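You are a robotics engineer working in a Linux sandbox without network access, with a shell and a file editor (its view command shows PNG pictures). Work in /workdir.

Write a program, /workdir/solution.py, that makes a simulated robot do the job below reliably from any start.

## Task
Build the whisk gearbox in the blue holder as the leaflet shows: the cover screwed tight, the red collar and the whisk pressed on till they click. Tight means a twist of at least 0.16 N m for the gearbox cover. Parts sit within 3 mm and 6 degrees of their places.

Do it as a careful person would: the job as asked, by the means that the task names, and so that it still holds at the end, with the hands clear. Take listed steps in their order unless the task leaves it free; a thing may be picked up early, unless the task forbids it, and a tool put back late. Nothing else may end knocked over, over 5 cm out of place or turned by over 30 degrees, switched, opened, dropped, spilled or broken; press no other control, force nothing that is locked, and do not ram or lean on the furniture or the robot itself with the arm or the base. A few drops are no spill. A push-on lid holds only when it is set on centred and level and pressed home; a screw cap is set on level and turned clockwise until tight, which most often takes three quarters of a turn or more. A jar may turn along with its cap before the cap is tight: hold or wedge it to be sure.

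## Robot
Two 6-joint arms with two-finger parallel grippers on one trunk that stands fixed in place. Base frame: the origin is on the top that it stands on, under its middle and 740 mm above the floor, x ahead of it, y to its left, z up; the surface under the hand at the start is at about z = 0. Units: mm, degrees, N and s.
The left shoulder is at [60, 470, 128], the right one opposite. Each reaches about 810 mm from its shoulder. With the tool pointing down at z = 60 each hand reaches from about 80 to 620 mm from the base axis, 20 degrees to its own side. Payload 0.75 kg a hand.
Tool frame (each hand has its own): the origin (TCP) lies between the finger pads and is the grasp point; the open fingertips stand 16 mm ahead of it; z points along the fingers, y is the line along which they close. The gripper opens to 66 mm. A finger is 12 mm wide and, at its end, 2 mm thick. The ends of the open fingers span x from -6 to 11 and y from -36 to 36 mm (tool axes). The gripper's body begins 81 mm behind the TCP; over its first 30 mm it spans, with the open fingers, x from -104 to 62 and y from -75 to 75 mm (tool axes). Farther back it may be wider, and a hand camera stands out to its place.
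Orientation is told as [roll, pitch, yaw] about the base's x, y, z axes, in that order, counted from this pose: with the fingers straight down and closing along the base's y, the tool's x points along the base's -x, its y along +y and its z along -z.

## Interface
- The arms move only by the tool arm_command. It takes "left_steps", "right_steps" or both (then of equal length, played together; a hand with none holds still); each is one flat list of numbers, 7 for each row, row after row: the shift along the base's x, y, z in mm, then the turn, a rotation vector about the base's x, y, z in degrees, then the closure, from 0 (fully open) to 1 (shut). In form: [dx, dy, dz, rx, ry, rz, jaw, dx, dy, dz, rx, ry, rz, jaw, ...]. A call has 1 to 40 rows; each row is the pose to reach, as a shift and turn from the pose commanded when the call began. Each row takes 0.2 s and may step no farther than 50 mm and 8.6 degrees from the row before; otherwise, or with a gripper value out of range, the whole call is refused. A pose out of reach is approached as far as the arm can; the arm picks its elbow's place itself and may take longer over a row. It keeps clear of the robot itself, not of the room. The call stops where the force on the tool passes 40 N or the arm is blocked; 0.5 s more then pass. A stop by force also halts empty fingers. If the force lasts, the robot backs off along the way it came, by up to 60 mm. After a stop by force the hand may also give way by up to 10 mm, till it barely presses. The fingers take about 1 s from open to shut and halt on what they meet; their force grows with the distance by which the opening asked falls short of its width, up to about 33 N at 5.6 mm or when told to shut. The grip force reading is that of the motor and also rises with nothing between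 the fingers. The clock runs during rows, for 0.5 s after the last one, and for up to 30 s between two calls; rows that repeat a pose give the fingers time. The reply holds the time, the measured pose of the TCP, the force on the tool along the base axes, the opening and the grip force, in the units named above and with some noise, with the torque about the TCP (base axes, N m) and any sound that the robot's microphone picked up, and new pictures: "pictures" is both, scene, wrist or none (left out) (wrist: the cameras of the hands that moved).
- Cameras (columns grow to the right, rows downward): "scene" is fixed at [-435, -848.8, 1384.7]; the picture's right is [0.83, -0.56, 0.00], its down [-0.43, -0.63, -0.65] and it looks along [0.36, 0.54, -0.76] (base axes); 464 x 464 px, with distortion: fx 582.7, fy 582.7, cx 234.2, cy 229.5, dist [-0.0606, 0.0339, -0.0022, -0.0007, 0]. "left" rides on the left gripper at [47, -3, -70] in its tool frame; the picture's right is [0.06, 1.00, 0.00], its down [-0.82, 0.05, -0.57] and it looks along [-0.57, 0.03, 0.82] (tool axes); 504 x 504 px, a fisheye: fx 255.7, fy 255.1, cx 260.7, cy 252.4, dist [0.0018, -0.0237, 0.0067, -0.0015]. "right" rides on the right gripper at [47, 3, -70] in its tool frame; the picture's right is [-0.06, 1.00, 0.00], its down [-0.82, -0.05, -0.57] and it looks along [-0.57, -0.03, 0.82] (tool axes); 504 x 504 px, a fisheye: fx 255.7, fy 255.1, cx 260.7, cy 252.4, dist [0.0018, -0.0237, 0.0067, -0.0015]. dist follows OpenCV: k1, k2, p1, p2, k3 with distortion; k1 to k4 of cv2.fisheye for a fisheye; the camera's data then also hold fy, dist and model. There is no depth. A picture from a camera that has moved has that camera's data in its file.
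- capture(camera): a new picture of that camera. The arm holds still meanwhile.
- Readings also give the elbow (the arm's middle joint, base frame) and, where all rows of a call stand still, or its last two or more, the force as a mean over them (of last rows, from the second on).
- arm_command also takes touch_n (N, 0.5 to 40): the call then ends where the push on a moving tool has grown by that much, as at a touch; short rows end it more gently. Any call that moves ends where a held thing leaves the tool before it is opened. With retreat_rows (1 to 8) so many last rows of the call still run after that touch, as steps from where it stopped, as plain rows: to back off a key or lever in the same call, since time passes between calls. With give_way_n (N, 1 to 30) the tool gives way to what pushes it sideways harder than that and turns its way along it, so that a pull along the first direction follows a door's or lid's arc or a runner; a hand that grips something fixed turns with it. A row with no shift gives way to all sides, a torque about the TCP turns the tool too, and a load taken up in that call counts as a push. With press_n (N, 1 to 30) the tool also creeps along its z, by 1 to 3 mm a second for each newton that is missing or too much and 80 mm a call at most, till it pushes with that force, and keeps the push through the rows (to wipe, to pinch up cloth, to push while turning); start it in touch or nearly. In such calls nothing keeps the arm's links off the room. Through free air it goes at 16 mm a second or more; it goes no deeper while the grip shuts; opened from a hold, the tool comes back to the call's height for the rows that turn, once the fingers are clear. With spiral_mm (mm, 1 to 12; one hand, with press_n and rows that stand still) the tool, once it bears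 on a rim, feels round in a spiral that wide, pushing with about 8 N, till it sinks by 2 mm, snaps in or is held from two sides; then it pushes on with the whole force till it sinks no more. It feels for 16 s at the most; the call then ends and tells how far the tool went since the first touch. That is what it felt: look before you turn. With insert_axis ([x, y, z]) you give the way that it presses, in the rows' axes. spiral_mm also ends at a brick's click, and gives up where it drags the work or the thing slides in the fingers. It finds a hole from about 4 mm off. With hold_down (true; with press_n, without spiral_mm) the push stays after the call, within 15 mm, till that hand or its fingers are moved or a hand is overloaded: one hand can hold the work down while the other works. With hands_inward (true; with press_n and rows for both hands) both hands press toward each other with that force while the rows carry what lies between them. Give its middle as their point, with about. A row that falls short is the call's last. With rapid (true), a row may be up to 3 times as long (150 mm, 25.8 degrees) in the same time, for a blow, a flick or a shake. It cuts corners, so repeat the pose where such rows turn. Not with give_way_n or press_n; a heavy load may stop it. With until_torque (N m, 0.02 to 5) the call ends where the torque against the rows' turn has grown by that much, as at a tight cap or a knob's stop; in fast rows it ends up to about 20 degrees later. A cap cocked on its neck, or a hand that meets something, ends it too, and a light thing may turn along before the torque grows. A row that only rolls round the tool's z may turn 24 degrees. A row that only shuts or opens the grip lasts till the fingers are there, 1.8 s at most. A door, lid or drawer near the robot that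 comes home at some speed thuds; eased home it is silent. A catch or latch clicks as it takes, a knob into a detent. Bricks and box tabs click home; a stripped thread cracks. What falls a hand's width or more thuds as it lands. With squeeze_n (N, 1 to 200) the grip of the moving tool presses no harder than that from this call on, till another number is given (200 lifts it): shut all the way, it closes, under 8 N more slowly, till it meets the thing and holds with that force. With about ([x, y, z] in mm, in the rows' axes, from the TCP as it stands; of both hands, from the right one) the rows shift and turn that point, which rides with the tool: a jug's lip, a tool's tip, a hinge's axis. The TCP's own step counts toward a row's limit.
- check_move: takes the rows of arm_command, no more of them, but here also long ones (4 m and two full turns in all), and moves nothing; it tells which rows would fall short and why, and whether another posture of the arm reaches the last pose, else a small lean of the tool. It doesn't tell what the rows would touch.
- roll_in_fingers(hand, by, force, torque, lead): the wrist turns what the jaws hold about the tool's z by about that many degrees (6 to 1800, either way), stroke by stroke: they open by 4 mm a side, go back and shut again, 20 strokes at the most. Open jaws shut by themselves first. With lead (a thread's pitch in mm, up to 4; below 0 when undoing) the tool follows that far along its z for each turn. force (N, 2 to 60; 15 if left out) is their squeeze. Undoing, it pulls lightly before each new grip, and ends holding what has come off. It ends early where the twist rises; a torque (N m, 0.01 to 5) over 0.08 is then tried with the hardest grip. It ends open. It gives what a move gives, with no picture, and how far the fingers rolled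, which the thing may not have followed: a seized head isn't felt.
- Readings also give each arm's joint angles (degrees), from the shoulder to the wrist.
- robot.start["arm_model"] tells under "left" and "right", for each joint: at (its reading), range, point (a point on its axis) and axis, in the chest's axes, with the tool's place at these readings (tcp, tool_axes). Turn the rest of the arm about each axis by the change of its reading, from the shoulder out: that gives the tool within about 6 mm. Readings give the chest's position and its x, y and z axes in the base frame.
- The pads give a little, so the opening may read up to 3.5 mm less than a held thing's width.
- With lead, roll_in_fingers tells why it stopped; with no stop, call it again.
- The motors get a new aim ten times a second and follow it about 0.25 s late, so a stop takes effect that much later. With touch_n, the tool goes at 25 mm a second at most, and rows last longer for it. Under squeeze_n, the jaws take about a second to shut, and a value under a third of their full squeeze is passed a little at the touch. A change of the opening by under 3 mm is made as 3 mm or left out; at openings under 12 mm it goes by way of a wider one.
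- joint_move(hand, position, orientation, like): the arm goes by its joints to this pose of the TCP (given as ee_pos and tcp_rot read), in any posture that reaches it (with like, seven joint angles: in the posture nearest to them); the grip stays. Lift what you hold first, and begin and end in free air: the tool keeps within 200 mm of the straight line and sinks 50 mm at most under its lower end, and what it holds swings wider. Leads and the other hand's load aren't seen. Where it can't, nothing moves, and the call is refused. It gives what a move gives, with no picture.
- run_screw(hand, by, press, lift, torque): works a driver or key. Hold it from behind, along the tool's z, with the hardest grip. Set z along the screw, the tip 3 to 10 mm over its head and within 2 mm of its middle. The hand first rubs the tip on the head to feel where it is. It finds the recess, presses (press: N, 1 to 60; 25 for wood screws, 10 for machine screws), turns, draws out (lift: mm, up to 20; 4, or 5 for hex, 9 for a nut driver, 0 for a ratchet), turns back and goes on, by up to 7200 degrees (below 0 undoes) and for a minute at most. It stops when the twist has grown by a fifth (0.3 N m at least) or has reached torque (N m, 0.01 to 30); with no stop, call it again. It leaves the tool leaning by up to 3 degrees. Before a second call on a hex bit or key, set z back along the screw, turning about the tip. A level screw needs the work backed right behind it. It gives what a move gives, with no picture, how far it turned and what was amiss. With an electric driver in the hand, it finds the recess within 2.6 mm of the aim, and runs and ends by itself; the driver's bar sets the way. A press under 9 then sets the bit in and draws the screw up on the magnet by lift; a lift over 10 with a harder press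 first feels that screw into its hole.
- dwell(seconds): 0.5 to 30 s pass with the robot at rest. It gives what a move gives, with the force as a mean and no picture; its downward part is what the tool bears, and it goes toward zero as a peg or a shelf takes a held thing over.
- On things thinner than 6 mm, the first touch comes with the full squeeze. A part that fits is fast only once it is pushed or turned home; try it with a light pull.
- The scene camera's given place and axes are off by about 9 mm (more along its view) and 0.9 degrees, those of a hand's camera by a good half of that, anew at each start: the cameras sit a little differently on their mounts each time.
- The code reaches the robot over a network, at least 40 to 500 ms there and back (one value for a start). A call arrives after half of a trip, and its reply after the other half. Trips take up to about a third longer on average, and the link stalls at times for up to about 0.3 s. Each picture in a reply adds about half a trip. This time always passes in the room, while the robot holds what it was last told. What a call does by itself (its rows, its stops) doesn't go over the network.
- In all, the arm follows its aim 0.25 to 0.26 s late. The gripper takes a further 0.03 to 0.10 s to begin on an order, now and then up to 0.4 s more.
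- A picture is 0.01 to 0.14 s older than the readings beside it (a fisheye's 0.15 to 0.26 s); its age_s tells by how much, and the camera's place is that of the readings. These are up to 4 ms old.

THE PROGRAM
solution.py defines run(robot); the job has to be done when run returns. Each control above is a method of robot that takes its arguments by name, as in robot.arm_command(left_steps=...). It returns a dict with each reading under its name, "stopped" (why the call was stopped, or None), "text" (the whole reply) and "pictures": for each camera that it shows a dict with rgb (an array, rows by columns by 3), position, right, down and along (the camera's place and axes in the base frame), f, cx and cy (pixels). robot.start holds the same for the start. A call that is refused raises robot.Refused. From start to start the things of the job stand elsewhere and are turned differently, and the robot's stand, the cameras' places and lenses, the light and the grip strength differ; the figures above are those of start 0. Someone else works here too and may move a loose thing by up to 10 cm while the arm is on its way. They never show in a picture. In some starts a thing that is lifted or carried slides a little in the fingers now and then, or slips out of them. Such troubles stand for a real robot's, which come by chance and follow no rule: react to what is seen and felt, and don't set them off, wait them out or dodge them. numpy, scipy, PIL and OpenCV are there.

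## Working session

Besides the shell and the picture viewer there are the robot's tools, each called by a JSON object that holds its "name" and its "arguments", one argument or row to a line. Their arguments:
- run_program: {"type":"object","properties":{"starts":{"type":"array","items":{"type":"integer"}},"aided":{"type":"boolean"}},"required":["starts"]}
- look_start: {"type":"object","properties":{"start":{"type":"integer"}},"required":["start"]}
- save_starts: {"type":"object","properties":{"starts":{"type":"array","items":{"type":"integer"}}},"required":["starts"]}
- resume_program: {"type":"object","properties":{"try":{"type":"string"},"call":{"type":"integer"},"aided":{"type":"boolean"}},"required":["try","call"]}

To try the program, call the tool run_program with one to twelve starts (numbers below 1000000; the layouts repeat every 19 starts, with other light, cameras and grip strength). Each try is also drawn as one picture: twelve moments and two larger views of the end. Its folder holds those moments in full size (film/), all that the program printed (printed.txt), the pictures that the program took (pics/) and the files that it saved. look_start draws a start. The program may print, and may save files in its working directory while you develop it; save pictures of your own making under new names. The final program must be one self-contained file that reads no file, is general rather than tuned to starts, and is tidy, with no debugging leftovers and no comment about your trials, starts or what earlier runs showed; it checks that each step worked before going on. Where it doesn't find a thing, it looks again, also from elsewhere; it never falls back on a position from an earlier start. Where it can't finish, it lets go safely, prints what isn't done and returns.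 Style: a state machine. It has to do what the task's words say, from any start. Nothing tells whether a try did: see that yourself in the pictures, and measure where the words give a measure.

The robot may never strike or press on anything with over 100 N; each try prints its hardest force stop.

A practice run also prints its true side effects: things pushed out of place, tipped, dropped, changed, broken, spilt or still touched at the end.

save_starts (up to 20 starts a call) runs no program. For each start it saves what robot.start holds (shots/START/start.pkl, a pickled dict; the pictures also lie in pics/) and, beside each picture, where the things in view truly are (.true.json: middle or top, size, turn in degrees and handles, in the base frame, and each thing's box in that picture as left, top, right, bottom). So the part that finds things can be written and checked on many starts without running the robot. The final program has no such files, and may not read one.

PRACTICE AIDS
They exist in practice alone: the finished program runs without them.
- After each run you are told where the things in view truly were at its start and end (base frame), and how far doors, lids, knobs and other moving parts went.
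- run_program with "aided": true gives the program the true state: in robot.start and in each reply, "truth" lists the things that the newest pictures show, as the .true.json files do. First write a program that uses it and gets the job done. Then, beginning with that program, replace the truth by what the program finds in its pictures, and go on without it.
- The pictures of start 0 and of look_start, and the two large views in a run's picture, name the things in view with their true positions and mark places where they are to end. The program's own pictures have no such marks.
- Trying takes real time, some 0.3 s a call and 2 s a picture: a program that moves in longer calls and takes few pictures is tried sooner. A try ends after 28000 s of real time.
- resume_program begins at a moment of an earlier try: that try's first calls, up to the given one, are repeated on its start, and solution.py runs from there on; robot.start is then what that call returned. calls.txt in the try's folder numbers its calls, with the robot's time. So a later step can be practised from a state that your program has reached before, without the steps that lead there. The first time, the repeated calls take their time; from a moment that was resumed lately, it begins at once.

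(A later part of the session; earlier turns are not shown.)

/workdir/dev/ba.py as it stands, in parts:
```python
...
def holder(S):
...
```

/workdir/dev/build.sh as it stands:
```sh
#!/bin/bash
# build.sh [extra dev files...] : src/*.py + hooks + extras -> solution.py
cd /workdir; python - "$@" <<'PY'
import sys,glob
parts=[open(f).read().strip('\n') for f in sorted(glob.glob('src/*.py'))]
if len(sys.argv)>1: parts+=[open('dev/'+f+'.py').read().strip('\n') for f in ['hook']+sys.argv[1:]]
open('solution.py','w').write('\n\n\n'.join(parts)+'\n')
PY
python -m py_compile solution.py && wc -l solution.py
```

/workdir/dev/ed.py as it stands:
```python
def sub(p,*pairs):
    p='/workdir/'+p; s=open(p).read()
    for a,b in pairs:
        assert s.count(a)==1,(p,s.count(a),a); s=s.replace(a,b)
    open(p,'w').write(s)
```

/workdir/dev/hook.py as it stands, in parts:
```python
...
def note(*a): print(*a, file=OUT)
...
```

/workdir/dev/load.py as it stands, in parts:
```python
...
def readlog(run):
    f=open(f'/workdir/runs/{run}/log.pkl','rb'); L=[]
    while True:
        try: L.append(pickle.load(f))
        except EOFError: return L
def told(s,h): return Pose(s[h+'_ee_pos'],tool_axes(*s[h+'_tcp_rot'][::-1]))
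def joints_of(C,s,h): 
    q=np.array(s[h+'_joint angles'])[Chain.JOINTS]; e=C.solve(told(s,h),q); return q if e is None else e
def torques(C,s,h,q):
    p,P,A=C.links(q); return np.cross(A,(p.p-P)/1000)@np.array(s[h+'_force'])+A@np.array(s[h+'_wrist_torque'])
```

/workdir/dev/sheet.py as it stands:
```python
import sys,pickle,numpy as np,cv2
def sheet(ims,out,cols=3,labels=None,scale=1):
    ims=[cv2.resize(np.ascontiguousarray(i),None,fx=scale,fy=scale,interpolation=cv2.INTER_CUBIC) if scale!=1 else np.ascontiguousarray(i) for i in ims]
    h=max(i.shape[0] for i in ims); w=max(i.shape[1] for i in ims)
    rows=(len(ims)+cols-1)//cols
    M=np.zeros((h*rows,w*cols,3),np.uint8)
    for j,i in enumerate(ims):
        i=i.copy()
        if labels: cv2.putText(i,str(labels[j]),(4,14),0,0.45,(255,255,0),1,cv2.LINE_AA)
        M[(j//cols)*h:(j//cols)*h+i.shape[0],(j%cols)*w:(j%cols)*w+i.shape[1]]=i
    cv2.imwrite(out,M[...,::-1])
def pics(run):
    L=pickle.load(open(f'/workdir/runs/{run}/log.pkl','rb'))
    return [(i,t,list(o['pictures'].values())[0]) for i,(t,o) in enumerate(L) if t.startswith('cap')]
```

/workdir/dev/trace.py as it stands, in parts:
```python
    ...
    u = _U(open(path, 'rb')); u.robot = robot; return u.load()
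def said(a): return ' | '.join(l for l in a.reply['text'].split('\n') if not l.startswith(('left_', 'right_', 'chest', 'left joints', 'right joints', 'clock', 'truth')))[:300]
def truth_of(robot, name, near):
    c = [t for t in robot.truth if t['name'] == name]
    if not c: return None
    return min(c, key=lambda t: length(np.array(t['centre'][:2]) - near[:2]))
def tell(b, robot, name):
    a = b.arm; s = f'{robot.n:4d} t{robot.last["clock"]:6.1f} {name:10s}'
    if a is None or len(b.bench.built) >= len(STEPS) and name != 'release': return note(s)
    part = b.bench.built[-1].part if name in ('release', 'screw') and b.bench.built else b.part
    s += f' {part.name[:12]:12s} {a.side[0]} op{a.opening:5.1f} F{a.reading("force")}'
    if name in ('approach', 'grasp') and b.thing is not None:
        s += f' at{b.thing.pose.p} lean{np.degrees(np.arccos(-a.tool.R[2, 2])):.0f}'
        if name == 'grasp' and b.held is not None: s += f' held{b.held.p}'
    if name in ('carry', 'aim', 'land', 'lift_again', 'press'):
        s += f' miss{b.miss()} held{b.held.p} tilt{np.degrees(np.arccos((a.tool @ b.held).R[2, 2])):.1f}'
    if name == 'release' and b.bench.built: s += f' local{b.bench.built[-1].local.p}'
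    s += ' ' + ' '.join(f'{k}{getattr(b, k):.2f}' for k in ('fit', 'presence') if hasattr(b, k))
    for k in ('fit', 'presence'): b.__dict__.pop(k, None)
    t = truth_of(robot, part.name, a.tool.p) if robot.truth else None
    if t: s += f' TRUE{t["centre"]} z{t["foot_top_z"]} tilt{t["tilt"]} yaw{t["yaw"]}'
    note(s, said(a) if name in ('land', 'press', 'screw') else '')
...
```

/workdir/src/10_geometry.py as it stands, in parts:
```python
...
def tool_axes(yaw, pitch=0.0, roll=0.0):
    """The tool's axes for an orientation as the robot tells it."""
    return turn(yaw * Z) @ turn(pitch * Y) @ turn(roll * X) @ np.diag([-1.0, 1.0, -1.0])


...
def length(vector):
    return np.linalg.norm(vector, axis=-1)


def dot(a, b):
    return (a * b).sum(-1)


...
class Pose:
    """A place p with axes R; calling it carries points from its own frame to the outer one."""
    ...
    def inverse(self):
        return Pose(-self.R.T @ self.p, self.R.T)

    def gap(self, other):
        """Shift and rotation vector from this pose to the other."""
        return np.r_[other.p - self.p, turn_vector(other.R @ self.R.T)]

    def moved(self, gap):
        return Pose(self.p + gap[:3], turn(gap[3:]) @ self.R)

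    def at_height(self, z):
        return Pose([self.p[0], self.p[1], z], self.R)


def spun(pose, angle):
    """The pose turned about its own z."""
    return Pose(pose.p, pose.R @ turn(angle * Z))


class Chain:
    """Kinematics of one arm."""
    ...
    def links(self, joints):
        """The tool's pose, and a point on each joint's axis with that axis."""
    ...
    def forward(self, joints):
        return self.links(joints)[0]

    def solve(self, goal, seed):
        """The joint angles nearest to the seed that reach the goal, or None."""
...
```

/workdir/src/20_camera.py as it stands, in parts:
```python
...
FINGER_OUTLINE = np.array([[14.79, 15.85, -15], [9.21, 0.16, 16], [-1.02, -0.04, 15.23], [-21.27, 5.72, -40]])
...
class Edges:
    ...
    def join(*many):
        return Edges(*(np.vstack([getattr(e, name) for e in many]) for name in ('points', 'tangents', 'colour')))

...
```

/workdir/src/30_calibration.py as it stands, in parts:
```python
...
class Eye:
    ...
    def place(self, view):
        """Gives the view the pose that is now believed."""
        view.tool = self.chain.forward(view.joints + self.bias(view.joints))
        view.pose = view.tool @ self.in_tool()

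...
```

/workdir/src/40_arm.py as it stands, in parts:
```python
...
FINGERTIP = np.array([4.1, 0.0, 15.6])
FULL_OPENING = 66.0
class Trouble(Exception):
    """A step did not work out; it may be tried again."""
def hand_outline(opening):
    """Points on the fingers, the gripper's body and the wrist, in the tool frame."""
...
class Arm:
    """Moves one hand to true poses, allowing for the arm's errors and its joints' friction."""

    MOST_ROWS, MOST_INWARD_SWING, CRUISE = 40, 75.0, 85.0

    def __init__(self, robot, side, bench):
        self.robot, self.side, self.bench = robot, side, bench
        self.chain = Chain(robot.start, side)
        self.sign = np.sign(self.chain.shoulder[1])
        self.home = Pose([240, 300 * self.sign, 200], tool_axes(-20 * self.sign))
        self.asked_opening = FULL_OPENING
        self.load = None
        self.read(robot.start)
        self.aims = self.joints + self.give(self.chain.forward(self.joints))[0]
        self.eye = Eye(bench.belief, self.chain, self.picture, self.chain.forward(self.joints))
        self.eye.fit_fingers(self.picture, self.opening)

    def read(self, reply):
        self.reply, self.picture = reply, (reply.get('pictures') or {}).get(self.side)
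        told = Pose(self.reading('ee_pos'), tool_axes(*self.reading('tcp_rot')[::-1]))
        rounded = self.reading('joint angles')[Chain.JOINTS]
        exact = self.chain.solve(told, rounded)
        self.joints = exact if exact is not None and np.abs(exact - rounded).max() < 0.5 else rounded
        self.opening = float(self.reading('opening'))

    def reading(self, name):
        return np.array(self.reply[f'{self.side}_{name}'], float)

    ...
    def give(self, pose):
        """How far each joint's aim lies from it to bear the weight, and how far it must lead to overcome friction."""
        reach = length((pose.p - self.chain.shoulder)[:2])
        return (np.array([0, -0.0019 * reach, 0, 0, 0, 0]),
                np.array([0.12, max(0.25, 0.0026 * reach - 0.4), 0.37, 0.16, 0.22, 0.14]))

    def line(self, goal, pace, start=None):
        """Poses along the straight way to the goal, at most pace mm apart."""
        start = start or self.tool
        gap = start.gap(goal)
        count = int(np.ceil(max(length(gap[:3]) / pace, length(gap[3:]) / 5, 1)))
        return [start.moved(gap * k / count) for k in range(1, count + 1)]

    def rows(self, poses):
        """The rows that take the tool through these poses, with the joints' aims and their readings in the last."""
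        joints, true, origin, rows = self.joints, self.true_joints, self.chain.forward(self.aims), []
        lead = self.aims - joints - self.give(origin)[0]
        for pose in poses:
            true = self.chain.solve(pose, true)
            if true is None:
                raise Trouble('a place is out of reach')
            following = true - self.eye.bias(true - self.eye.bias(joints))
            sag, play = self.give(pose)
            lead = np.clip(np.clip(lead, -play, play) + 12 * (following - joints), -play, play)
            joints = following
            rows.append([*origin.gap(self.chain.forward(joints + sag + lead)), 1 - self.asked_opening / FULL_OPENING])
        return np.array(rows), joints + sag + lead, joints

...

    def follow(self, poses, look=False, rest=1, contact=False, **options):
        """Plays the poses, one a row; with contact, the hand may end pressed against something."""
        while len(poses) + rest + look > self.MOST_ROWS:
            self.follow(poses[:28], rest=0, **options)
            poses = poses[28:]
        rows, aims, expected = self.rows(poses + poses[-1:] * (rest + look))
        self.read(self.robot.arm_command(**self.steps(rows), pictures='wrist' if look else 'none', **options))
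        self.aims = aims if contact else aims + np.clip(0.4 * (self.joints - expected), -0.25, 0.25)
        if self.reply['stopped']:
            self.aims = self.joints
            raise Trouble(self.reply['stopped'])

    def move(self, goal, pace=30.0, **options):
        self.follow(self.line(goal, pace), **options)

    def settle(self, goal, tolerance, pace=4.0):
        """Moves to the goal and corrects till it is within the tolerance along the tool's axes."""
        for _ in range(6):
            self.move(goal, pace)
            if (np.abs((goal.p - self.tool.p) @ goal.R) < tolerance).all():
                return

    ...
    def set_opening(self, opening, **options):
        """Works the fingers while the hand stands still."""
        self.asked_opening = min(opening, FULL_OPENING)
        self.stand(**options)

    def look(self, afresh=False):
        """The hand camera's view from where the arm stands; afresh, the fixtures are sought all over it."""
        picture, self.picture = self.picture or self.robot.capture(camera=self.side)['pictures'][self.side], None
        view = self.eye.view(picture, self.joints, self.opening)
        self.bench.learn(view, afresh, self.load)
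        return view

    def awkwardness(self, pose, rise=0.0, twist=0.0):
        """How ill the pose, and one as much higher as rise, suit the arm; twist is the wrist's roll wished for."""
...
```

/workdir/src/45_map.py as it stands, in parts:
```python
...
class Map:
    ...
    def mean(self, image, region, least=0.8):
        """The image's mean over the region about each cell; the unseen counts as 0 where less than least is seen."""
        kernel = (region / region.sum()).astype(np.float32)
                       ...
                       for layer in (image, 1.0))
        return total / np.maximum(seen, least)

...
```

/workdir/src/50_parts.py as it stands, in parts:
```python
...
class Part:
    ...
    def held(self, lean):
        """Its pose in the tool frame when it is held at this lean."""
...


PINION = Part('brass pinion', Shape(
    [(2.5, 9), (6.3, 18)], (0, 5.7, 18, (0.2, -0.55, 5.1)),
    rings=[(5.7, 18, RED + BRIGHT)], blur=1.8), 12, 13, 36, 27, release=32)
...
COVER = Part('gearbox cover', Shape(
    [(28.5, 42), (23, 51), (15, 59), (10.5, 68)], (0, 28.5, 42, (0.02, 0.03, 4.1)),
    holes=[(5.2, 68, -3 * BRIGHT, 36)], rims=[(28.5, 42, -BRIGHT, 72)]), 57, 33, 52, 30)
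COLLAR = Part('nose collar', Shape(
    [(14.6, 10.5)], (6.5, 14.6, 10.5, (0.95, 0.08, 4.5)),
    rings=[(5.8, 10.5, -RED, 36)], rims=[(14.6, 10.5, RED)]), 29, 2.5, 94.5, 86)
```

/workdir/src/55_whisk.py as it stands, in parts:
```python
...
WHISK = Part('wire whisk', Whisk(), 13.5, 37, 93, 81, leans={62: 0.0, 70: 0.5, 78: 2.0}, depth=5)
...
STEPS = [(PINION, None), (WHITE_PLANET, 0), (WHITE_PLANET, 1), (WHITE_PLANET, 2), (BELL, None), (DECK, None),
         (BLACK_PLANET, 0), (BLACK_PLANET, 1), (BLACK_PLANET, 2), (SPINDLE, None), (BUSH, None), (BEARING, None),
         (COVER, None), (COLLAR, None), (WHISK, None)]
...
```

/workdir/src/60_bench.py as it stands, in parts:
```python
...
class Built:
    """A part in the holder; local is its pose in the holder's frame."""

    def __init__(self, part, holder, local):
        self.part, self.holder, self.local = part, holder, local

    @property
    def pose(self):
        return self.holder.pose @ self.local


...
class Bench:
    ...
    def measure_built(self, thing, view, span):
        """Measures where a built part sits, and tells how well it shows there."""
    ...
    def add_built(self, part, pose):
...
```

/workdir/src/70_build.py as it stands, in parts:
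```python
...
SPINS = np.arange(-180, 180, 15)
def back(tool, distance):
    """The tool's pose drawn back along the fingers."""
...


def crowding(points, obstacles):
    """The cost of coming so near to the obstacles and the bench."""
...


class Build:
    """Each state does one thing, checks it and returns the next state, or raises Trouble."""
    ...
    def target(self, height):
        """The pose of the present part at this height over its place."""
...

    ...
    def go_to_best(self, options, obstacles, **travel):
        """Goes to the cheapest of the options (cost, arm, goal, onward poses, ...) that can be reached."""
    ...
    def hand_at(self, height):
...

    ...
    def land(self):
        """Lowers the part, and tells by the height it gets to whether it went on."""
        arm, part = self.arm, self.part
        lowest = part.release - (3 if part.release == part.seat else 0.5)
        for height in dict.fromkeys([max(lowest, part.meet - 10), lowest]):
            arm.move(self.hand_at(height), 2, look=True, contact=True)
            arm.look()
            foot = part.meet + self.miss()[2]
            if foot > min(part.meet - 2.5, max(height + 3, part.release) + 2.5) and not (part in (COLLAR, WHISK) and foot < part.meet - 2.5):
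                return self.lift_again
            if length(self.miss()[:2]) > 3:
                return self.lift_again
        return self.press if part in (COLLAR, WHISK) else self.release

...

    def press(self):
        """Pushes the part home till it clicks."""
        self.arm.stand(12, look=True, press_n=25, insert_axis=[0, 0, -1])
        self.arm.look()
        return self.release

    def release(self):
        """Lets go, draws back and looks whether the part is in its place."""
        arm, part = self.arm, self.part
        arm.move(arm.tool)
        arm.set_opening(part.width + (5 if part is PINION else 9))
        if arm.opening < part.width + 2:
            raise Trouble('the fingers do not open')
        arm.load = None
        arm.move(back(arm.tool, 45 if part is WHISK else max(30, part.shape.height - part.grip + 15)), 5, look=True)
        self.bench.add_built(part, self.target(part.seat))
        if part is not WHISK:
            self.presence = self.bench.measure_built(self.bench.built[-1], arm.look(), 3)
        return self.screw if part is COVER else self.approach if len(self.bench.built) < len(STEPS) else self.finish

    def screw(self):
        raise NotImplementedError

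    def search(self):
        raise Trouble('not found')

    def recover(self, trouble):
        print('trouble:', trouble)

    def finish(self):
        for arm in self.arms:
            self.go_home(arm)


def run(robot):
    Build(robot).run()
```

View /workdir/v/a.png

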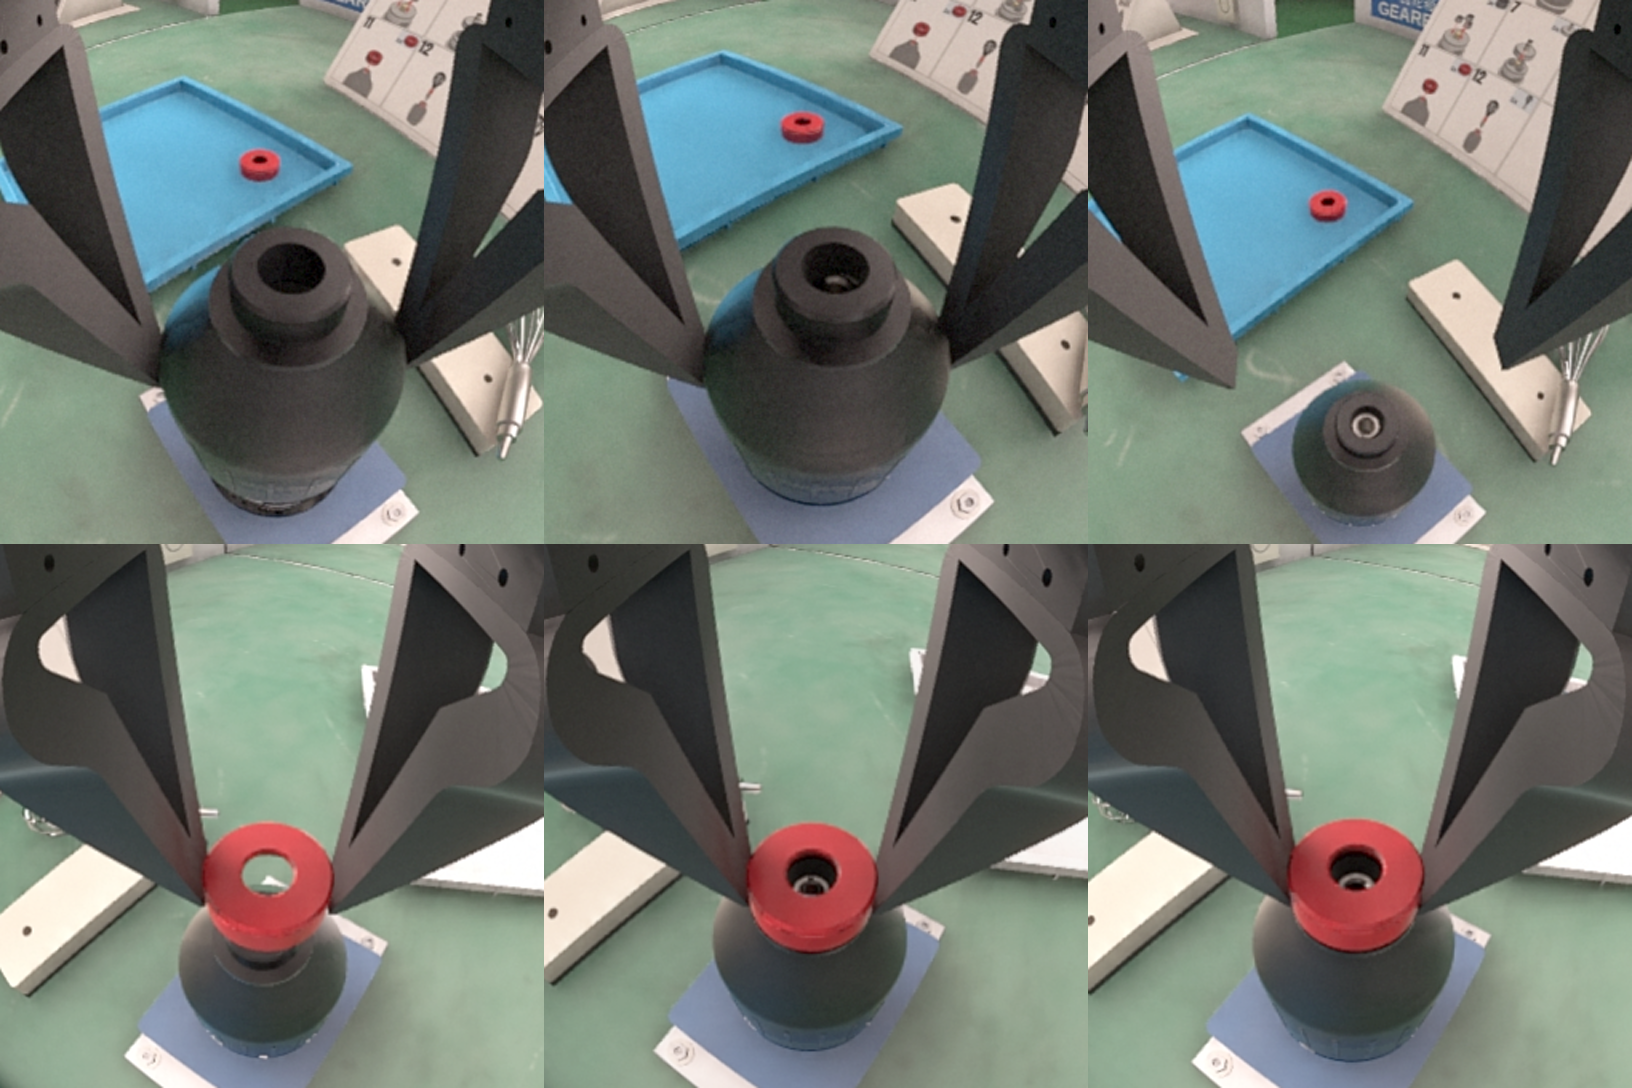

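```bash
cd /workdir; cat > /tmp/a.py <<'E'
import sys; sys.path.insert(0,'/workdir/dev')
from load import *
for run in ('020_start0','020_start5','020_start16','020_start17'):
  L=readlog(run); s=L[0][2]
  for h in ('left','right'):
    C=Chain(s,h); cmd=None; D=[];T=[];Q=[]
    for name,k,o in L:
        if name=='start': cmd=told(o,h); continue
        if name!='arm_command' or h+'_steps' not in k or 'refused' in o: continue
        r=np.array(k[h+'_steps']).reshape(-1,7)[-1]; cmd=cmd.moved(r[:6])
        if o['stopped']: break
        q=joints_of(C,o,h); a=C.solve(cmd,q)
        if a is None: continue
        D.append(a-q); T.append(torques(C,o,h,q)); Q.append(np.r_[cmd.p,q,cmd.R[:,2]])
    D,T,Q=map(np.array,(D,T,Q))
    if len(D)<25: continue
    out=[]
    for j in range(6):
        A=np.c_[T[:,j],np.ones(len(T)),Q[:,:3],Q[:,3:9]]
        c,*_=np.linalg.lstsq(A,D[:,j],rcond=None); out.append((round(c[0],2),round((D[:,j]-A@c).std(),2),round(T[:,j].std(),2)))
    print(run,h,len(D),' '.join(f'{a}({b},{c})' for a,b,c in out))
E
python /tmp/a.py
```

```text
020_start0 left 90 -0.12(0.14,0.46) -0.1(0.49,2.37) -0.13(0.29,1.98) -0.27(0.2,0.18) 0.04(0.31,1.33) -0.66(0.24,0.03)
020_start0 right 32 -0.24(0.12,0.29) -0.12(0.25,1.26) -0.05(0.22,1.63) -0.2(0.13,0.1) 0.01(0.19,1.41) -2.56(0.24,0.03)
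020_start5 left 120 -0.24(0.22,0.57) -0.15(0.45,3.08) -0.17(0.31,2.04) -0.5(0.24,0.29) 0.07(0.29,1.13) -0.51(0.32,0.04)
020_start5 right 30 -0.19(0.12,0.25) -0.18(0.26,1.7) -0.0(0.22,1.41) 0.26(0.13,0.14) 0.13(0.24,0.78) -2.38(0.21,0.04)
020_start16 left 36 -0.07(0.07,0.36) -0.02(0.46,1.34) -0.1(0.19,2.17) -0.18(0.17,0.12) 0.02(0.18,1.88) 0.27(0.17,0.03)
020_start17 left 33 -0.31(0.12,0.19) -0.11(0.21,1.02) -0.23(0.18,1.13) 0.13(0.1,0.17) -0.21(0.12,0.53) -0.3(0.11,0.03)
```

```bash
cd /workdir
python - <<'E'
import sys; sys.path.insert(0,'dev')
from ed import sub
sub('src/40_arm.py',
("    MOST_ROWS, MOST_INWARD_SWING, CRUISE = 40, 75.0, 85.0\n","    MOST_ROWS, MOST_INWARD_SWING, CRUISE = 40, 75.0, 85.0\n    DEGREES_PER_NM = np.array([0.15, 0.15, 0.15, 0.3, 0.2, 0.5])\n"),
('''    def rows(self, poses):
        """The rows that take the tool through these poses, with the joints' aims and their readings in the last."""
''','''    def bend(self, joints):
        """How far each joint's aim must lead for the fingertips to push down with one newton."""
        tool, points, axes = self.chain.links(joints)
        return self.DEGREES_PER_NM * dot(axes, np.cross(tool(FINGERTIP) - points, -Z)) / 1000

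    def rows(self, poses, push=0.0):
        """The rows that take the tool through these poses, with the joints' aims and their readings in the last.

        push: the downward force that builds up on the way.
        """
'''),
("        for pose in poses:\n            true = self.chain.solve(pose, true)","        for pose, force in zip(poses, np.minimum(np.linspace(0, 1.4 * push, len(poses)), push)):\n            true = self.chain.solve(pose, true)"),
("            sag, play = self.give(pose)\n","            sag, play = self.give(pose)\n            sag = sag + force * self.bend(true)\n"),
("def follow(self, poses, look=False, rest=1, contact=False, **options):","def follow(self, poses, look=False, rest=1, contact=False, push=0.0, **options):"),
("self.rows(poses + poses[-1:] * (rest + look))","self.rows(poses + poses[-1:] * (rest + look), push)"),
("""            self.aims = self.joints
            raise Trouble(self.reply['stopped'])
""","""            self.aims = self.joints
            if 'until_torque' not in options or 'torque' not in self.reply['stopped']:
                raise Trouble(self.reply['stopped'])
"""),
)
sub('src/60_bench.py',
('''    """A part in the holder; local is its pose in the holder's frame."""
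''','''    """A part in the holder; local is its pose in the holder's frame, and fast tells that it needs no more work."""
'''),
("        self.part, self.holder, self.local = part, holder, local\n","        self.part, self.holder, self.local = part, holder, local\n        self.fast = part not in (COVER, COLLAR, WHISK)\n"))
sub('src/50_parts.py',("57, 33, 52, 30)","57, 33, 52, 32)"),("29, 2.5, 94.5, 86)","29, 3, 95, 88)"))
s=open('src/70_build.py').read()
a=s.index("    def press(self):"); b=s.index("    def search(self):")
s=s[:a]+'''    def release(self):
        """Lets go, draws back and looks whether the part is in its place."""
        arm, part = self.arm, self.part
        self.let_go(part.width + (5 if part is PINION else 9), 45 if part is WHISK else max(30, part.shape.height - part.grip + 15))
        self.bench.add_built(part, self.target(part.seat))
        if part is not WHISK:
            self.presence = self.bench.measure_built(self.bench.built[-1], arm.look(), 3)
        return self.next_step

    def let_go(self, opening, distance):
        arm = self.arm
        arm.move(arm.tool)
        arm.set_opening(opening)
        if arm.opening < arm.asked_opening - 3:
            raise Trouble('the fingers do not open')
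        arm.load = None
        arm.move(back(arm.tool, distance), 5, look=True)

    def next_step(self):
        built = self.bench.built
        if built and not getattr(built[-1], 'fast', True):
            return {COVER: self.reach_cover, COLLAR: self.reach_collar, WHISK: self.finish}[built[-1].part]
        return self.approach if len(built) < len(STEPS) else self.finish

    # -------------------------------------------------------- fastening

    def reach_cover(self):
        """Takes a hand round the cover where it can turn it the farthest in one stroke."""
        cover, options = self.bench.built[-1], []
        obstacles, outline = self.bench.obstacles(*self.bench.built), hand_outline(FULL_OPENING)
        axis = Pose(self.bench.holder.pose.p).at_height(COVER.seat - 3)
        for arm in self.arms:
            arm.asked_opening = FULL_OPENING
            for lean, lean_cost in COVER.leans.items():
                poses = 2 * [spun(axis, spin) @ COVER.held(lean).inverse() for spin in range(360, 0, -5)]
                costs = np.tile([arm.awkwardness(pose, 50) + crowding(pose(outline), obstacles) for pose in poses[:72]], 2)
                cost, first, count = min((costs[first:first + count].mean() + 200 / count, first, count)
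                                         for first in range(72) for count in range(8, 39, 3))
                options.append((cost + lean_cost, arm, back(poses[first], 50), poses[first:first + count]))
        self.stroke = self.go_to_best(options, self.bench.obstacles())[-1]
        self.arm.look()
        self.arm.move(self.stroke[0], 5)
        self.turned = self.stalls = 0
        return self.screw

    def screw(self):
        """Turns the cover by one stroke; it is tight once the twist has stopped two strokes running."""
        arm, cover = self.arm, self.bench.built[-1]
        arm.settle(self.stroke[0], (1.5, 1.5, 2.5))
        arm.set_opening(0, squeeze_n=self.SQUEEZE)
        if abs(arm.opening - COVER.width) > 3:
            raise Trouble('the fingers miss the cover')
        start = arm.tool
        arm.follow(self.stroke[1:], contact=True, push=3, until_torque=self.TWIST)
        turned = -start.gap(arm.tool)[5] % 360 if start.gap(arm.tool)[5] < 0 or not arm.reply['stopped'] else 0
        self.turned += turned
        self.stalls = self.stalls + 1 if arm.reply['stopped'] and (turned < 20 or not self.stalls) else 0
        self.report()
        if self.stalls == 2:
            self.let_go(FULL_OPENING, 50)
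            cover.fast, cover.local = True, Pose([0, 0, COVER.seat - 5])
            return self.next_step
        if self.turned > 2000:
            raise Trouble('the cover does not get tight')
        arm.set_opening(FULL_OPENING, squeeze_n=200)
        arm.follow(self.stroke[:int(turned / 5)][::-1] + self.stroke[:1])
        return self.screw

    SQUEEZE, TWIST = 20, 0.3

    def report(self):
        pass

    def reach_collar(self):
        """Takes the fingertips over the collar."""
        collar, options = self.bench.built[-1], []
        obstacles, outline = self.bench.obstacles(*self.bench.built), hand_outline(17)
        for arm in self.arms:
            arm.asked_opening = 17
            for lean, lean_cost in COLLAR.leans.items():
                tips = Pose(FINGER_OUTLINE[1] * [1, 0, 1] if lean > 0 else FINGER_OUTLINE[2] * [1, 0, 1] if lean < -10 else FINGERTIP, tool_axes(0, -lean).T)
                for spin in SPINS:
                    pose = spun(collar.pose + COLLAR.shape.height * Z, spin) @ tips.inverse()
                    cost = arm.awkwardness(pose, 20) + crowding(pose(outline), obstacles) + lean_cost + (arm is not self.arm)
                    options.append((cost, arm, pose + 12 * Z, [pose], tips))
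        self.pressing = self.go_to_best(options, self.bench.obstacles())[3][0]
        self.arm.look()
        return self.press_collar

    def press_collar(self):
        self.arm.settle(self.pressing + 4 * Z, (1, 1, 2))
        self.bench.built[-1].fast = self.press(self.pressing + -2 * Z)
        self.arm.move(self.pressing + 30 * Z, 5, look=True)
        self.arm.look()
        self.bench.built[-1].fast = True
        return self.next_step

    def press(self, goal):
        """Pushes towards the goal, harder each time, and tells whether it clicked."""
        arm = self.arm
        for push in range(12, 50, 6):
            arm.follow([goal] * 9, look=True, contact=True, push=push)
            self.report()
            if 'click' in arm.reply['text'] or arm.reading('force')[2] > 33:
                break
        return 'click' in arm.reply['text']

'''+s[b:]
s=s.replace("return self.press if part in (COLLAR, WHISK) else self.release","return self.press_whisk if part is WHISK else self.release")
s=s.replace("    def release(self):",'''    def press_whisk(self):
        self.press(self.hand_at(WHISK.seat))
        return self.release

    def release(self):''')
open('src/70_build.py','w').write(s)
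sub('dev/trace.py',("    if a is None or len(b.bench.built) >= len(STEPS) and name != 'release': return note(s)","    if a is None or len(b.bench.built) >= len(STEPS) and name != 'release' or name in ('next_step', 'screw'): return name == 'next_step' or note(s)"),
("if name in ('release', 'screw') and","if name in ('release', 'reach_cover', 'reach_collar', 'press_collar') and"),
("'chest', 'left joints'","'chest', 'right joints allow', 'left joints'"))
E
cat > dev/y1.py <<'E'
def T(b, name): 
    t = truth_of(b.robot, name, b.bench.holder.pose.p)
    return t and (t['centre'], t['foot_top_z'], t['yaw'], t['tilt'])
def report(b):
    a = b.arm; keep = a.reply
    note('   ', b.robot.n, 'tip', b.bench.holder.pose.inverse()(a.tool(FINGERTIP)), 'lean %.1f' % np.degrees(np.arccos(-a.tool.R[2, 2])), 'turned', round(getattr(b, 'turned', 0)), 'op', a.opening, 'F', a.reading('force'), 'M', a.reading('wrist_torque').tolist(), said(a),
         T(b, b.bench.built[-1].part.name if not b.bench.built[-1].fast else b.part.name))
Build.report = report
def on_start(b):
    for t in b.bench.built: t.__dict__.setdefault('fast', True)
    return b
E
dev/build.sh trace y1
```

```text
1755 solution.py
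```

{"name": "resume_program", "arguments": {
  "try": "024_start0",
  "call": 227,
  "aided": true
}}

```text
start 0: the program ran to its end; ended at 554 s after 11 calls; force stops 0; side effects: none; picture: runs/025_start0/film.png
truly, at the start (base frame, mm): brass pinion middle [438.0, 190.0, 9.0], turned 21.0 degrees; yellow bell gear middle [124.0, -207.0, 17.0], turned -64.0 degrees; pin deck middle [168.0, -297.0, 17.0], turned -64.0 degrees; spindle gear middle [210.0, -165.0, 24.0], turned -64.0 degrees; brass bush middle [348.0, 318.0, 9.0], turned -83.0 degrees; spindle bearing middle [356.0, 253.0, 8.0], turned -83.0 degrees; white planet gear middle [225.0, 304.0, 9.0], turned -83.0 degrees; black planet gear middle [287.0, 311.0, 9.0], turned -83.0 degrees; white planet gear middle [233.0, 239.0, 9.0], turned -83.0 degrees; black planet gear middle [294.0, 246.0, 9.0], turned -83.0 degrees; white planet gear middle [240.0, 174.0, 9.0], turned -83.0 degrees; black planet gear middle [302.0, 182.0, 9.0], turned -83.0 degrees; gearbox cover middle [254.0, -255.0, 38.0], turned -64.0 degrees; nose collar middle [363.0, 189.0, 9.0], turned -83.0 degrees; wire whisk middle [388.0, -29.0, 23.0], turned -51.0 degrees; blue gear tray middle [294.0, 246.0, 8.0], turned -83.0 degrees
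truly, at the end (base frame, mm): pin deck middle [249.0, 10.0, 49.0], turned -92.0 degrees; spindle gear middle [250.0, 11.0, 73.0], turned -81.0 degrees; spindle bearing middle [250.0, 10.0, 79.0], turned -146.0 degrees; gearbox cover middle [250.0, 10.0, 65.0], turned 125.0 degrees; nose collar middle [363.0, 189.0, 9.0], turned -83.0 degrees; wire whisk middle [388.0, -29.0, 23.0], turned -51.0 degrees; gear base middle [250.0, 10.0, 26.0], turned -92.0 degrees; whisk block middle [364.0, 13.0, 9.0], turned -98.0 degrees; blue gear tray middle [294.0, 246.0, 8.0], turned -83.0 degrees; white gear tray middle [187.0, -232.0, 8.0], turned -64.0 degrees; leaflet middle [603.0, 83.0, 133.0], turned -95.0 degrees
```

```bash
cd /workdir; cut -c1-400 runs/025_start0/out.txt
```

```text
   3 t 529.8 release    gearbox cove r op 66.0 F[ 1.8  3.1 -5.1] local[-0.4 -0.4 31.9] presence0.69 TRUE[250.0, 10.0, 66.0] z[32.0, 100.0] tilt0 yaw-50.0 
   6 t 541.1 reach_cover gearbox cove r op 66.0 F[1.  0.2 2.9]  TRUE[250.0, 10.0, 66.0] z[32.0, 100.0] tilt0 yaw-50.0 
    9 tip [-0.5  0.7 62.1] lean 0.7 turned 185 op 57.1 F [ 6.2 15.6 -0.3] M [-0.02, -0.04, 0.09]  ([249.0, 11.0, 66.0], [31.0, 100.0], 125.0, 1)
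REFUSED arm_command row 1 steps farther than a row can; nothing moved
Traceback (most recent call last):
  File "solution.py", line 1730, in run
    state = state(); tell(b, robot, name)
  File "solution.py", line 1593, in screw
    arm.follow(self.stroke[:int(turned / 5)][::-1] + self.stroke[:1])
    ~~~~~~~~~~^^^^^^^^^^^^^^^^^^^^^^^^^^^^^^^^^^^^^^^^^^^^^^^^^^^^^^^
  File "solution.py", line 1740, in _traced_follow
    _follow(self, poses, **k); self.last_error = poses[-1].gap(self.tool)
    ~~~~~~~^^^^^^^^^^^^^^^^^^
  File "solution.py", line 714, in follow
    self.read(self.robot.arm_command(**self.steps(rows), pictures='wrist' if look else 'none', **options))
              ~~~~~~~~~~~~~~~~~~~~~~^^^^^^^^^^^^^^^^^^^^^^^^^^^^^^^^^^^^^^^^^^^^^^^^^^^^^^^^^^^^^^^^^^^^^
  File "solution.py", line 1663, in call
    try: o = fn(**k)
             ~~^^^^^
Refused: row 1 steps farther than a row can; nothing moved
```

```bash
cd /workdir; python - <<'E'
import sys; sys.path.insert(0,'dev')
from ed import sub
sub('src/70_build.py',
("""        start = arm.tool
        arm.follow(self.stroke[1:], contact=True, push=3, until_torque=self.TWIST)
        turned = -start.gap(arm.tool)[5] % 360 if start.gap(arm.tool)[5] < 0 or not arm.reply['stopped'] else 0
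        self.turned += turned
        self.stalls = self.stalls + 1 if arm.reply['stopped'] and (turned < 20 or not self.stalls) else 0
""","""        arm.follow(self.stroke[1:], contact=True, push=3, until_torque=self.TWIST)
        reached = np.argmin([length(pose.gap(arm.tool)[3:]) for pose in self.stroke])
        self.turned += 5 * reached
        self.stalls = (self.stalls * (reached < 4) + 1) * bool(arm.reply['stopped'])
"""),
("arm.follow(self.stroke[:int(turned / 5)][::-1] + self.stroke[:1])","arm.follow(self.stroke[reached::-1])"))
E
dev/build.sh trace y1
```

```text
1754 solution.py
```

{"name": "resume_program", "arguments": {
  "try": "024_start0",
  "call": 227,
  "aided": true
}}

```text
start 0: the program ran to its end; ended at 677 s after 43 calls; force stops 0; side effects: gb cover is still touched; picture: runs/026_start0/film.png
truly, at the start (base frame, mm): brass pinion middle [438.0, 190.0, 9.0], turned 21.0 degrees; yellow bell gear middle [124.0, -207.0, 17.0], turned -64.0 degrees; pin deck middle [168.0, -297.0, 17.0], turned -64.0 degrees; spindle gear middle [210.0, -165.0, 24.0], turned -64.0 degrees; brass bush middle [348.0, 318.0, 9.0], turned -83.0 degrees; spindle bearing middle [356.0, 253.0, 8.0], turned -83.0 degrees; white planet gear middle [225.0, 304.0, 9.0], turned -83.0 degrees; black planet gear middle [287.0, 311.0, 9.0], turned -83.0 degrees; white planet gear middle [233.0, 239.0, 9.0], turned -83.0 degrees; black planet gear middle [294.0, 246.0, 9.0], turned -83.0 degrees; white planet gear middle [240.0, 174.0, 9.0], turned -83.0 degrees; black planet gear middle [302.0, 182.0, 9.0], turned -83.0 degrees; gearbox cover middle [254.0, -255.0, 38.0], turned -64.0 degrees; nose collar middle [363.0, 189.0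, 9.0], turned -83.0 degrees; wire whisk middle [388.0, -29.0, 23.0], turned -51.0 degrees; blue gear tray middle [294.0, 246.0, 8.0], turned -83.0 degrees
truly, at the end (base frame, mm): spindle gear middle [250.0, 11.0, 73.0], turned -79.0 degrees; gearbox cover middle [250.0, 10.0, 60.0], turned -50.0 degrees; nose collar middle [363.0, 189.0, 9.0], turned -83.0 degrees; wire whisk middle [388.0, -29.0, 23.0], turned -51.0 degrees; gear base middle [250.0, 10.0, 26.0], turned -89.0 degrees; whisk block middle [364.0, 13.0, 9.0], turned -98.0 degrees; blue gear tray middle [294.0, 246.0, 8.0], turned -83.0 degrees; white gear tray middle [187.0, -232.0, 8.0], turned -64.0 degrees; leaflet middle [603.0, 83.0, 133.0], turned -95.0 degrees
trouble: the fingers miss the cover
```

```bash
cd /workdir; cut -c1-400 runs/026_start0/out.txt
```

```text
   3 t 529.9 release    gearbox cove r op 66.0 F[ 1.8  3.3 -5.1] local[-1.2 -0.8 31.9] presence0.70 TRUE[250.0, 10.0, 66.0] z[32.0, 100.0] tilt0 yaw-50.0 
   6 t 541.4 reach_cover gearbox cove r op 66.0 F[0.9 0.2 3. ]  TRUE[250.0, 10.0, 66.0] z[32.0, 100.0] tilt0 yaw-50.0 
    9 tip [ 0.2  0.1 61.9] lean 0.8 turned 185 op 57.1 F [3.1 7.9 0.6] M [0.18, -0.09, 0.07]  ([250.0, 10.0, 65.0], [31.0, 100.0], 126.0, 0)
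  11 t 562.0 screw     
    14 tip [ 0.6 -0.2 62. ] lean 0.7 turned 370 op 57.1 F [3.9 8.6 0.8] M [0.18, -0.15, 0.04]  ([250.0, 10.0, 64.0], [30.0, 99.0], -59.0, 1)
  16 t 582.6 screw     
    19 tip [ 1.4 -0.5 63.2] lean 0.7 turned 555 op 57.1 F [ 7.  13.5  2.9] M [-0.3, 0.11, 0.07]  ([250.0, 10.0, 63.0], [29.0, 97.0], 115.0, 0)
  21 t 604.5 screw     
    24 tip [ 0.3  0.3 61.3] lean 0.9 turned 740 op 56.8 F [ 6.8 13.2  0.1] M [-0.02, -0.03, 0.04]  ([249.0, 11.0, 63.0], [28.0, 98.0], -70.0, 2)
  26 t 625.3 screw     
    29 tip [ 0.9 -0.2 61.4] lean 1.0 turned 925 op 57.1 F [ 5.3 13.1  0.7] M [0.01, -0.05, 0.04]  ([249.0, 10.0, 61.0], [27.0, 96.0], 105.0, 1)
  31 t 646.1 screw     
    34 tip [ 1.4 -0.1 61.8] lean 0.8 turned 1085 op 57.1 F [1.7 4.2 0.8] M [-0.27, 0.01, 0.04] stopped in row 34 (right hand): the torque grew by the amount asked; the commanded pose is now the measured one ([250.0, 10.0, 60.0], [26.0, 95.0], -52.0, 0)
  36 t 666.0 screw     
43 TROUBLE in screw the fingers miss the cover
```

```bash
cd /workdir; tail -14 runs/026_start0/moves.txt; cat > /tmp/a.py <<'E'
import sys; sys.path.insert(0,'/workdir/dev')
from replay import *
L=readlog('026_start0')
for n in range(33,44):
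    o=L[n][2]; r=np.array(L[n][1]['right_steps']).reshape(-1,7); print(n,o['clock'],o['right_ee_pos'],o['right_tcp_rot'],o['right_opening'],o['right_finger_force'],o['right_force'],len(r),r[-1],[l[:200] for l in o['text'].split('\n') if not l.startswith(('left_', 'right_', 'chest', 'clock', 'truth','right joints'))])
E
python /tmp/a.py
```

```text
24 r 37 goal [261.    2.5  77.6] err [ 0.3  0.5 -0.6 -0.9  0.2  0.1] F [ 6.8 13.2  0.1] op 56.8
26 r 38 goal [253.5   5.6  77.6] err [ 1.2 -0.1 -0.3 -0.2 -0.2 -0.2] F [ 5.6 12.2 -0.9] op 66.0
27 r 1 goal [253.5   5.6  77.6] err [-0.2  0.1 -0.1 -0.1  0.2 -0. ] F [ 3.1  8.8 -2.7] op 66.0
29 r 37 goal [261.    2.5  77.6] err [ 0.9 -0.  -0.6 -1.   0.2 -0. ] F [ 5.3 13.1  0.7] op 57.1
31 r 38 goal [253.5   5.6  77.6] err [ 0.3 -0.4  0.1 -0.  -0.3  0.1] F [ 5.3 12.9 -1.4] op 66.0
32 r 1 goal [253.5   5.6  77.6] err [-1.2  0.4  0.1  0.2  0.2  0.2] F [-1.7 -3.7 -1. ] op 66.0
34 r 37 goal [261.    2.5  77.6] err [ 1.7  1.7 -0.2 -0.8  0.1 24.4] F [1.7 4.2 0.8] op 57.1
36 r 33 goal [253.5   5.6  77.6] err [ 0.6  0.1  8.2 -1.3  1.1  0.2] F [ 2.7  4.4 -1. ] op 66.0
37 r 3 goal [253.5   5.6  77.6] err [ 0.5  0.6  8.4 -1.4  0.7  0.3] F [ 4.7 12.4  0.4] op 66.0
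38 r 3 goal [253.5   5.6  77.6] err [-0.  -0.3  7.7 -1.4  0.6  0.3] F [ 5.6 12.7 -0.5] op 66.0
39 r 2 goal [253.5   5.6  77.6] err [-0.3 -0.5  8.8 -1.   0.5 -0.2] F [ 5.5 12.7 -1.6] op 66.0
40 r 3 goal [253.5   5.6  77.6] err [ 0.1  0.2 11.  -0.8  0.4  0.1] F [ 5.9 11.6  0.4] op 66.0
41 r 3 goal [253.5   5.6  77.6] err [-0.1 -0.1  9.  -0.8  0.4  0.1] F [ 5.4 14.8 -0.3] op 66.0
42 r 3 goal [253.5   5.6  77.6] err [-0.5 -0.8  8.8 -0.7  0.2  0.1] F [ 4.4 10.9 -0.9] op 66.0
33 648.7 [241.5, 11.8, 80.7] [-0.8, -3.7, 155.9] 57.1 18.5 [-3.3, -10.3, -0.4] 3 [0. 0. 0. 0. 0. 0. 1.] []
34 657.2 [251.8, 10.2, 80.1] [1.1, 2.7, -4.8] 57.1 17.8 [1.7, 4.2, 0.8] 38 [  7.4  -4.7   7.4   7.5  -9.5 174.3   1. ] ['stopped in row 34 (right hand): the torque grew by the amount asked; the commanded pose is now the measured one']
35 658.6 [252.1, 10.1, 80.1] [1.0, 2.5, -4.6] 66.0 0.1 [-0.2, -0.2, -0.2] 3 [0. 0. 0. 0. 0. 0. 0.] []
36 666.0 [243.2, 11.9, 88.2] [0.8, -3.7, 156.0] 66.0 0.1 [2.7, 4.4, -1.0] 34 [ -9.5   2.   15.1   6.8  -7.2 160.6   0. ] []
37 667.4 [243.0, 12.3, 88.3] [0.7, -3.4, 156.1] 66.0 0.1 [4.7, 12.4, 0.4] 4 [-0.3 -0.   0.9  0.1 -0.2 -0.4  0. ] []
38 668.8 [242.5, 11.4, 87.6] [0.7, -3.3, 156.1] 66.0 0.0 [5.6, 12.7, -0.5] 4 [-0.1 -0.1  0.9  0.2 -0.1 -0.1  0. ] []
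39 670.0 [242.2, 11.2, 88.7] [0.3, -3.3, 155.6] 66.0 0.1 [5.5, 12.7, -1.6] 3 [-0.1 -0.1  1.   0.2 -0.1 -0.1  0. ] []
40 671.4 [242.6, 11.9, 90.9] [0.1, -3.3, 155.9] 66.0 0.0 [5.9, 11.6, 0.4] 4 [-0.  -0.2 -0.   0.1 -0.1  0.4  0. ] []
41 672.9 [242.5, 11.6, 88.9] [0.0, -3.3, 155.9] 66.0 0.0 [5.4, 14.8, -0.3] 4 [-0.1 -0.2 -0.2  0.1 -0.  -0.3  0. ] []
42 674.4 [242.1, 10.9, 88.7] [-0.1, -3.2, 155.9] 66.0 0.1 [4.4, 10.9, -0.9] 4 [-0.1 -0.2 -0.5  0.1 -0.  -0.   0. ] []
43 677.2 [241.7, 12.1, 100.8] [-1.4, -3.3, 155.7] 29.0 18.5 [-0.2, -1.5, 2.4] 3 [0. 0. 0. 0. 0. 0. 1.] []
```

```bash
cd /workdir
python - <<'E'
import sys; sys.path.insert(0,'dev')
from ed import sub
sub('src/40_arm.py',
("        self.aims = self.joints + self.give(self.chain.forward(self.joints))[0]\n","        self.aims = self.idle_aims()\n"),
("    def line(self, goal","""    def idle_aims(self):
        return self.joints + self.give(self.chain.forward(self.joints))[0]

    def line(self, goal"""),
("        self.aims = aims if contact else aims + np.clip(0.4 * (self.joints - expected), -0.25, 0.25)\n",
"""        error = self.joints - expected
        self.aims = aims if contact else aims + 0.4 * error / max(1.0, np.abs(error).max())
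"""),
("            self.aims = self.joints\n","            self.aims = self.idle_aims()\n"))
sub('src/70_build.py',("Pose([0, 0, COVER.seat - 5])","Pose([0, 0, COVER.seat - 6])"))
sub('src/50_parts.py',("29, 3, 95, 88)","29, 3, 94, 87)"))
E
dev/build.sh trace y1
```

```text
1758 solution.py
```

{"name": "resume_program", "arguments": {
  "try": "026_start0",
  "call": 258,
  "aided": true
}}

```text
start 0: the program ran to its end; ended at 779 s after 63 calls; force stops 0; side effects: gb whisk is still touched; picture: runs/027_start0/film.png
truly, at the start (base frame, mm): brass pinion middle [438.0, 190.0, 9.0], turned 21.0 degrees; yellow bell gear middle [124.0, -207.0, 17.0], turned -64.0 degrees; pin deck middle [168.0, -297.0, 17.0], turned -64.0 degrees; spindle gear middle [210.0, -165.0, 24.0], turned -64.0 degrees; brass bush middle [348.0, 318.0, 9.0], turned -83.0 degrees; spindle bearing middle [356.0, 253.0, 8.0], turned -83.0 degrees; white planet gear middle [225.0, 304.0, 9.0], turned -83.0 degrees; black planet gear middle [287.0, 311.0, 9.0], turned -83.0 degrees; white planet gear middle [233.0, 239.0, 9.0], turned -83.0 degrees; black planet gear middle [294.0, 246.0, 9.0], turned -83.0 degrees; white planet gear middle [240.0, 174.0, 9.0], turned -83.0 degrees; black planet gear middle [302.0, 182.0, 9.0], turned -83.0 degrees; gearbox cover middle [254.0, -255.0, 38.0], turned -64.0 degrees; nose collar middle [363.0, 189.0, 9.0], turned -83.0 degrees; wire whisk middle [388.0, -29.0, 23.0], turned -51.0 degrees; blue gear tray middle [294.0, 246.0, 8.0], turned -83.0 degrees
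truly, at the end (base frame, mm): spindle gear middle [249.0, 9.0, 73.0], turned -80.0 degrees; gearbox cover middle [250.0, 9.0, 60.0], turned -51.0 degrees; nose collar middle [250.0, 9.0, 91.0], turned -129.0 degrees; wire whisk middle [249.0, 16.0, 163.0], turned -90.0 degrees; whisk block middle [364.0, 13.0, 9.0], turned -98.0 degrees; blue gear tray middle [294.0, 246.0, 8.0], turned -83.0 degrees; white gear tray middle [187.0, -232.0, 8.0], turned -64.0 degrees; leaflet middle [603.0, 83.0, 133.0], turned -95.0 degrees
trouble: the part does not go on
```

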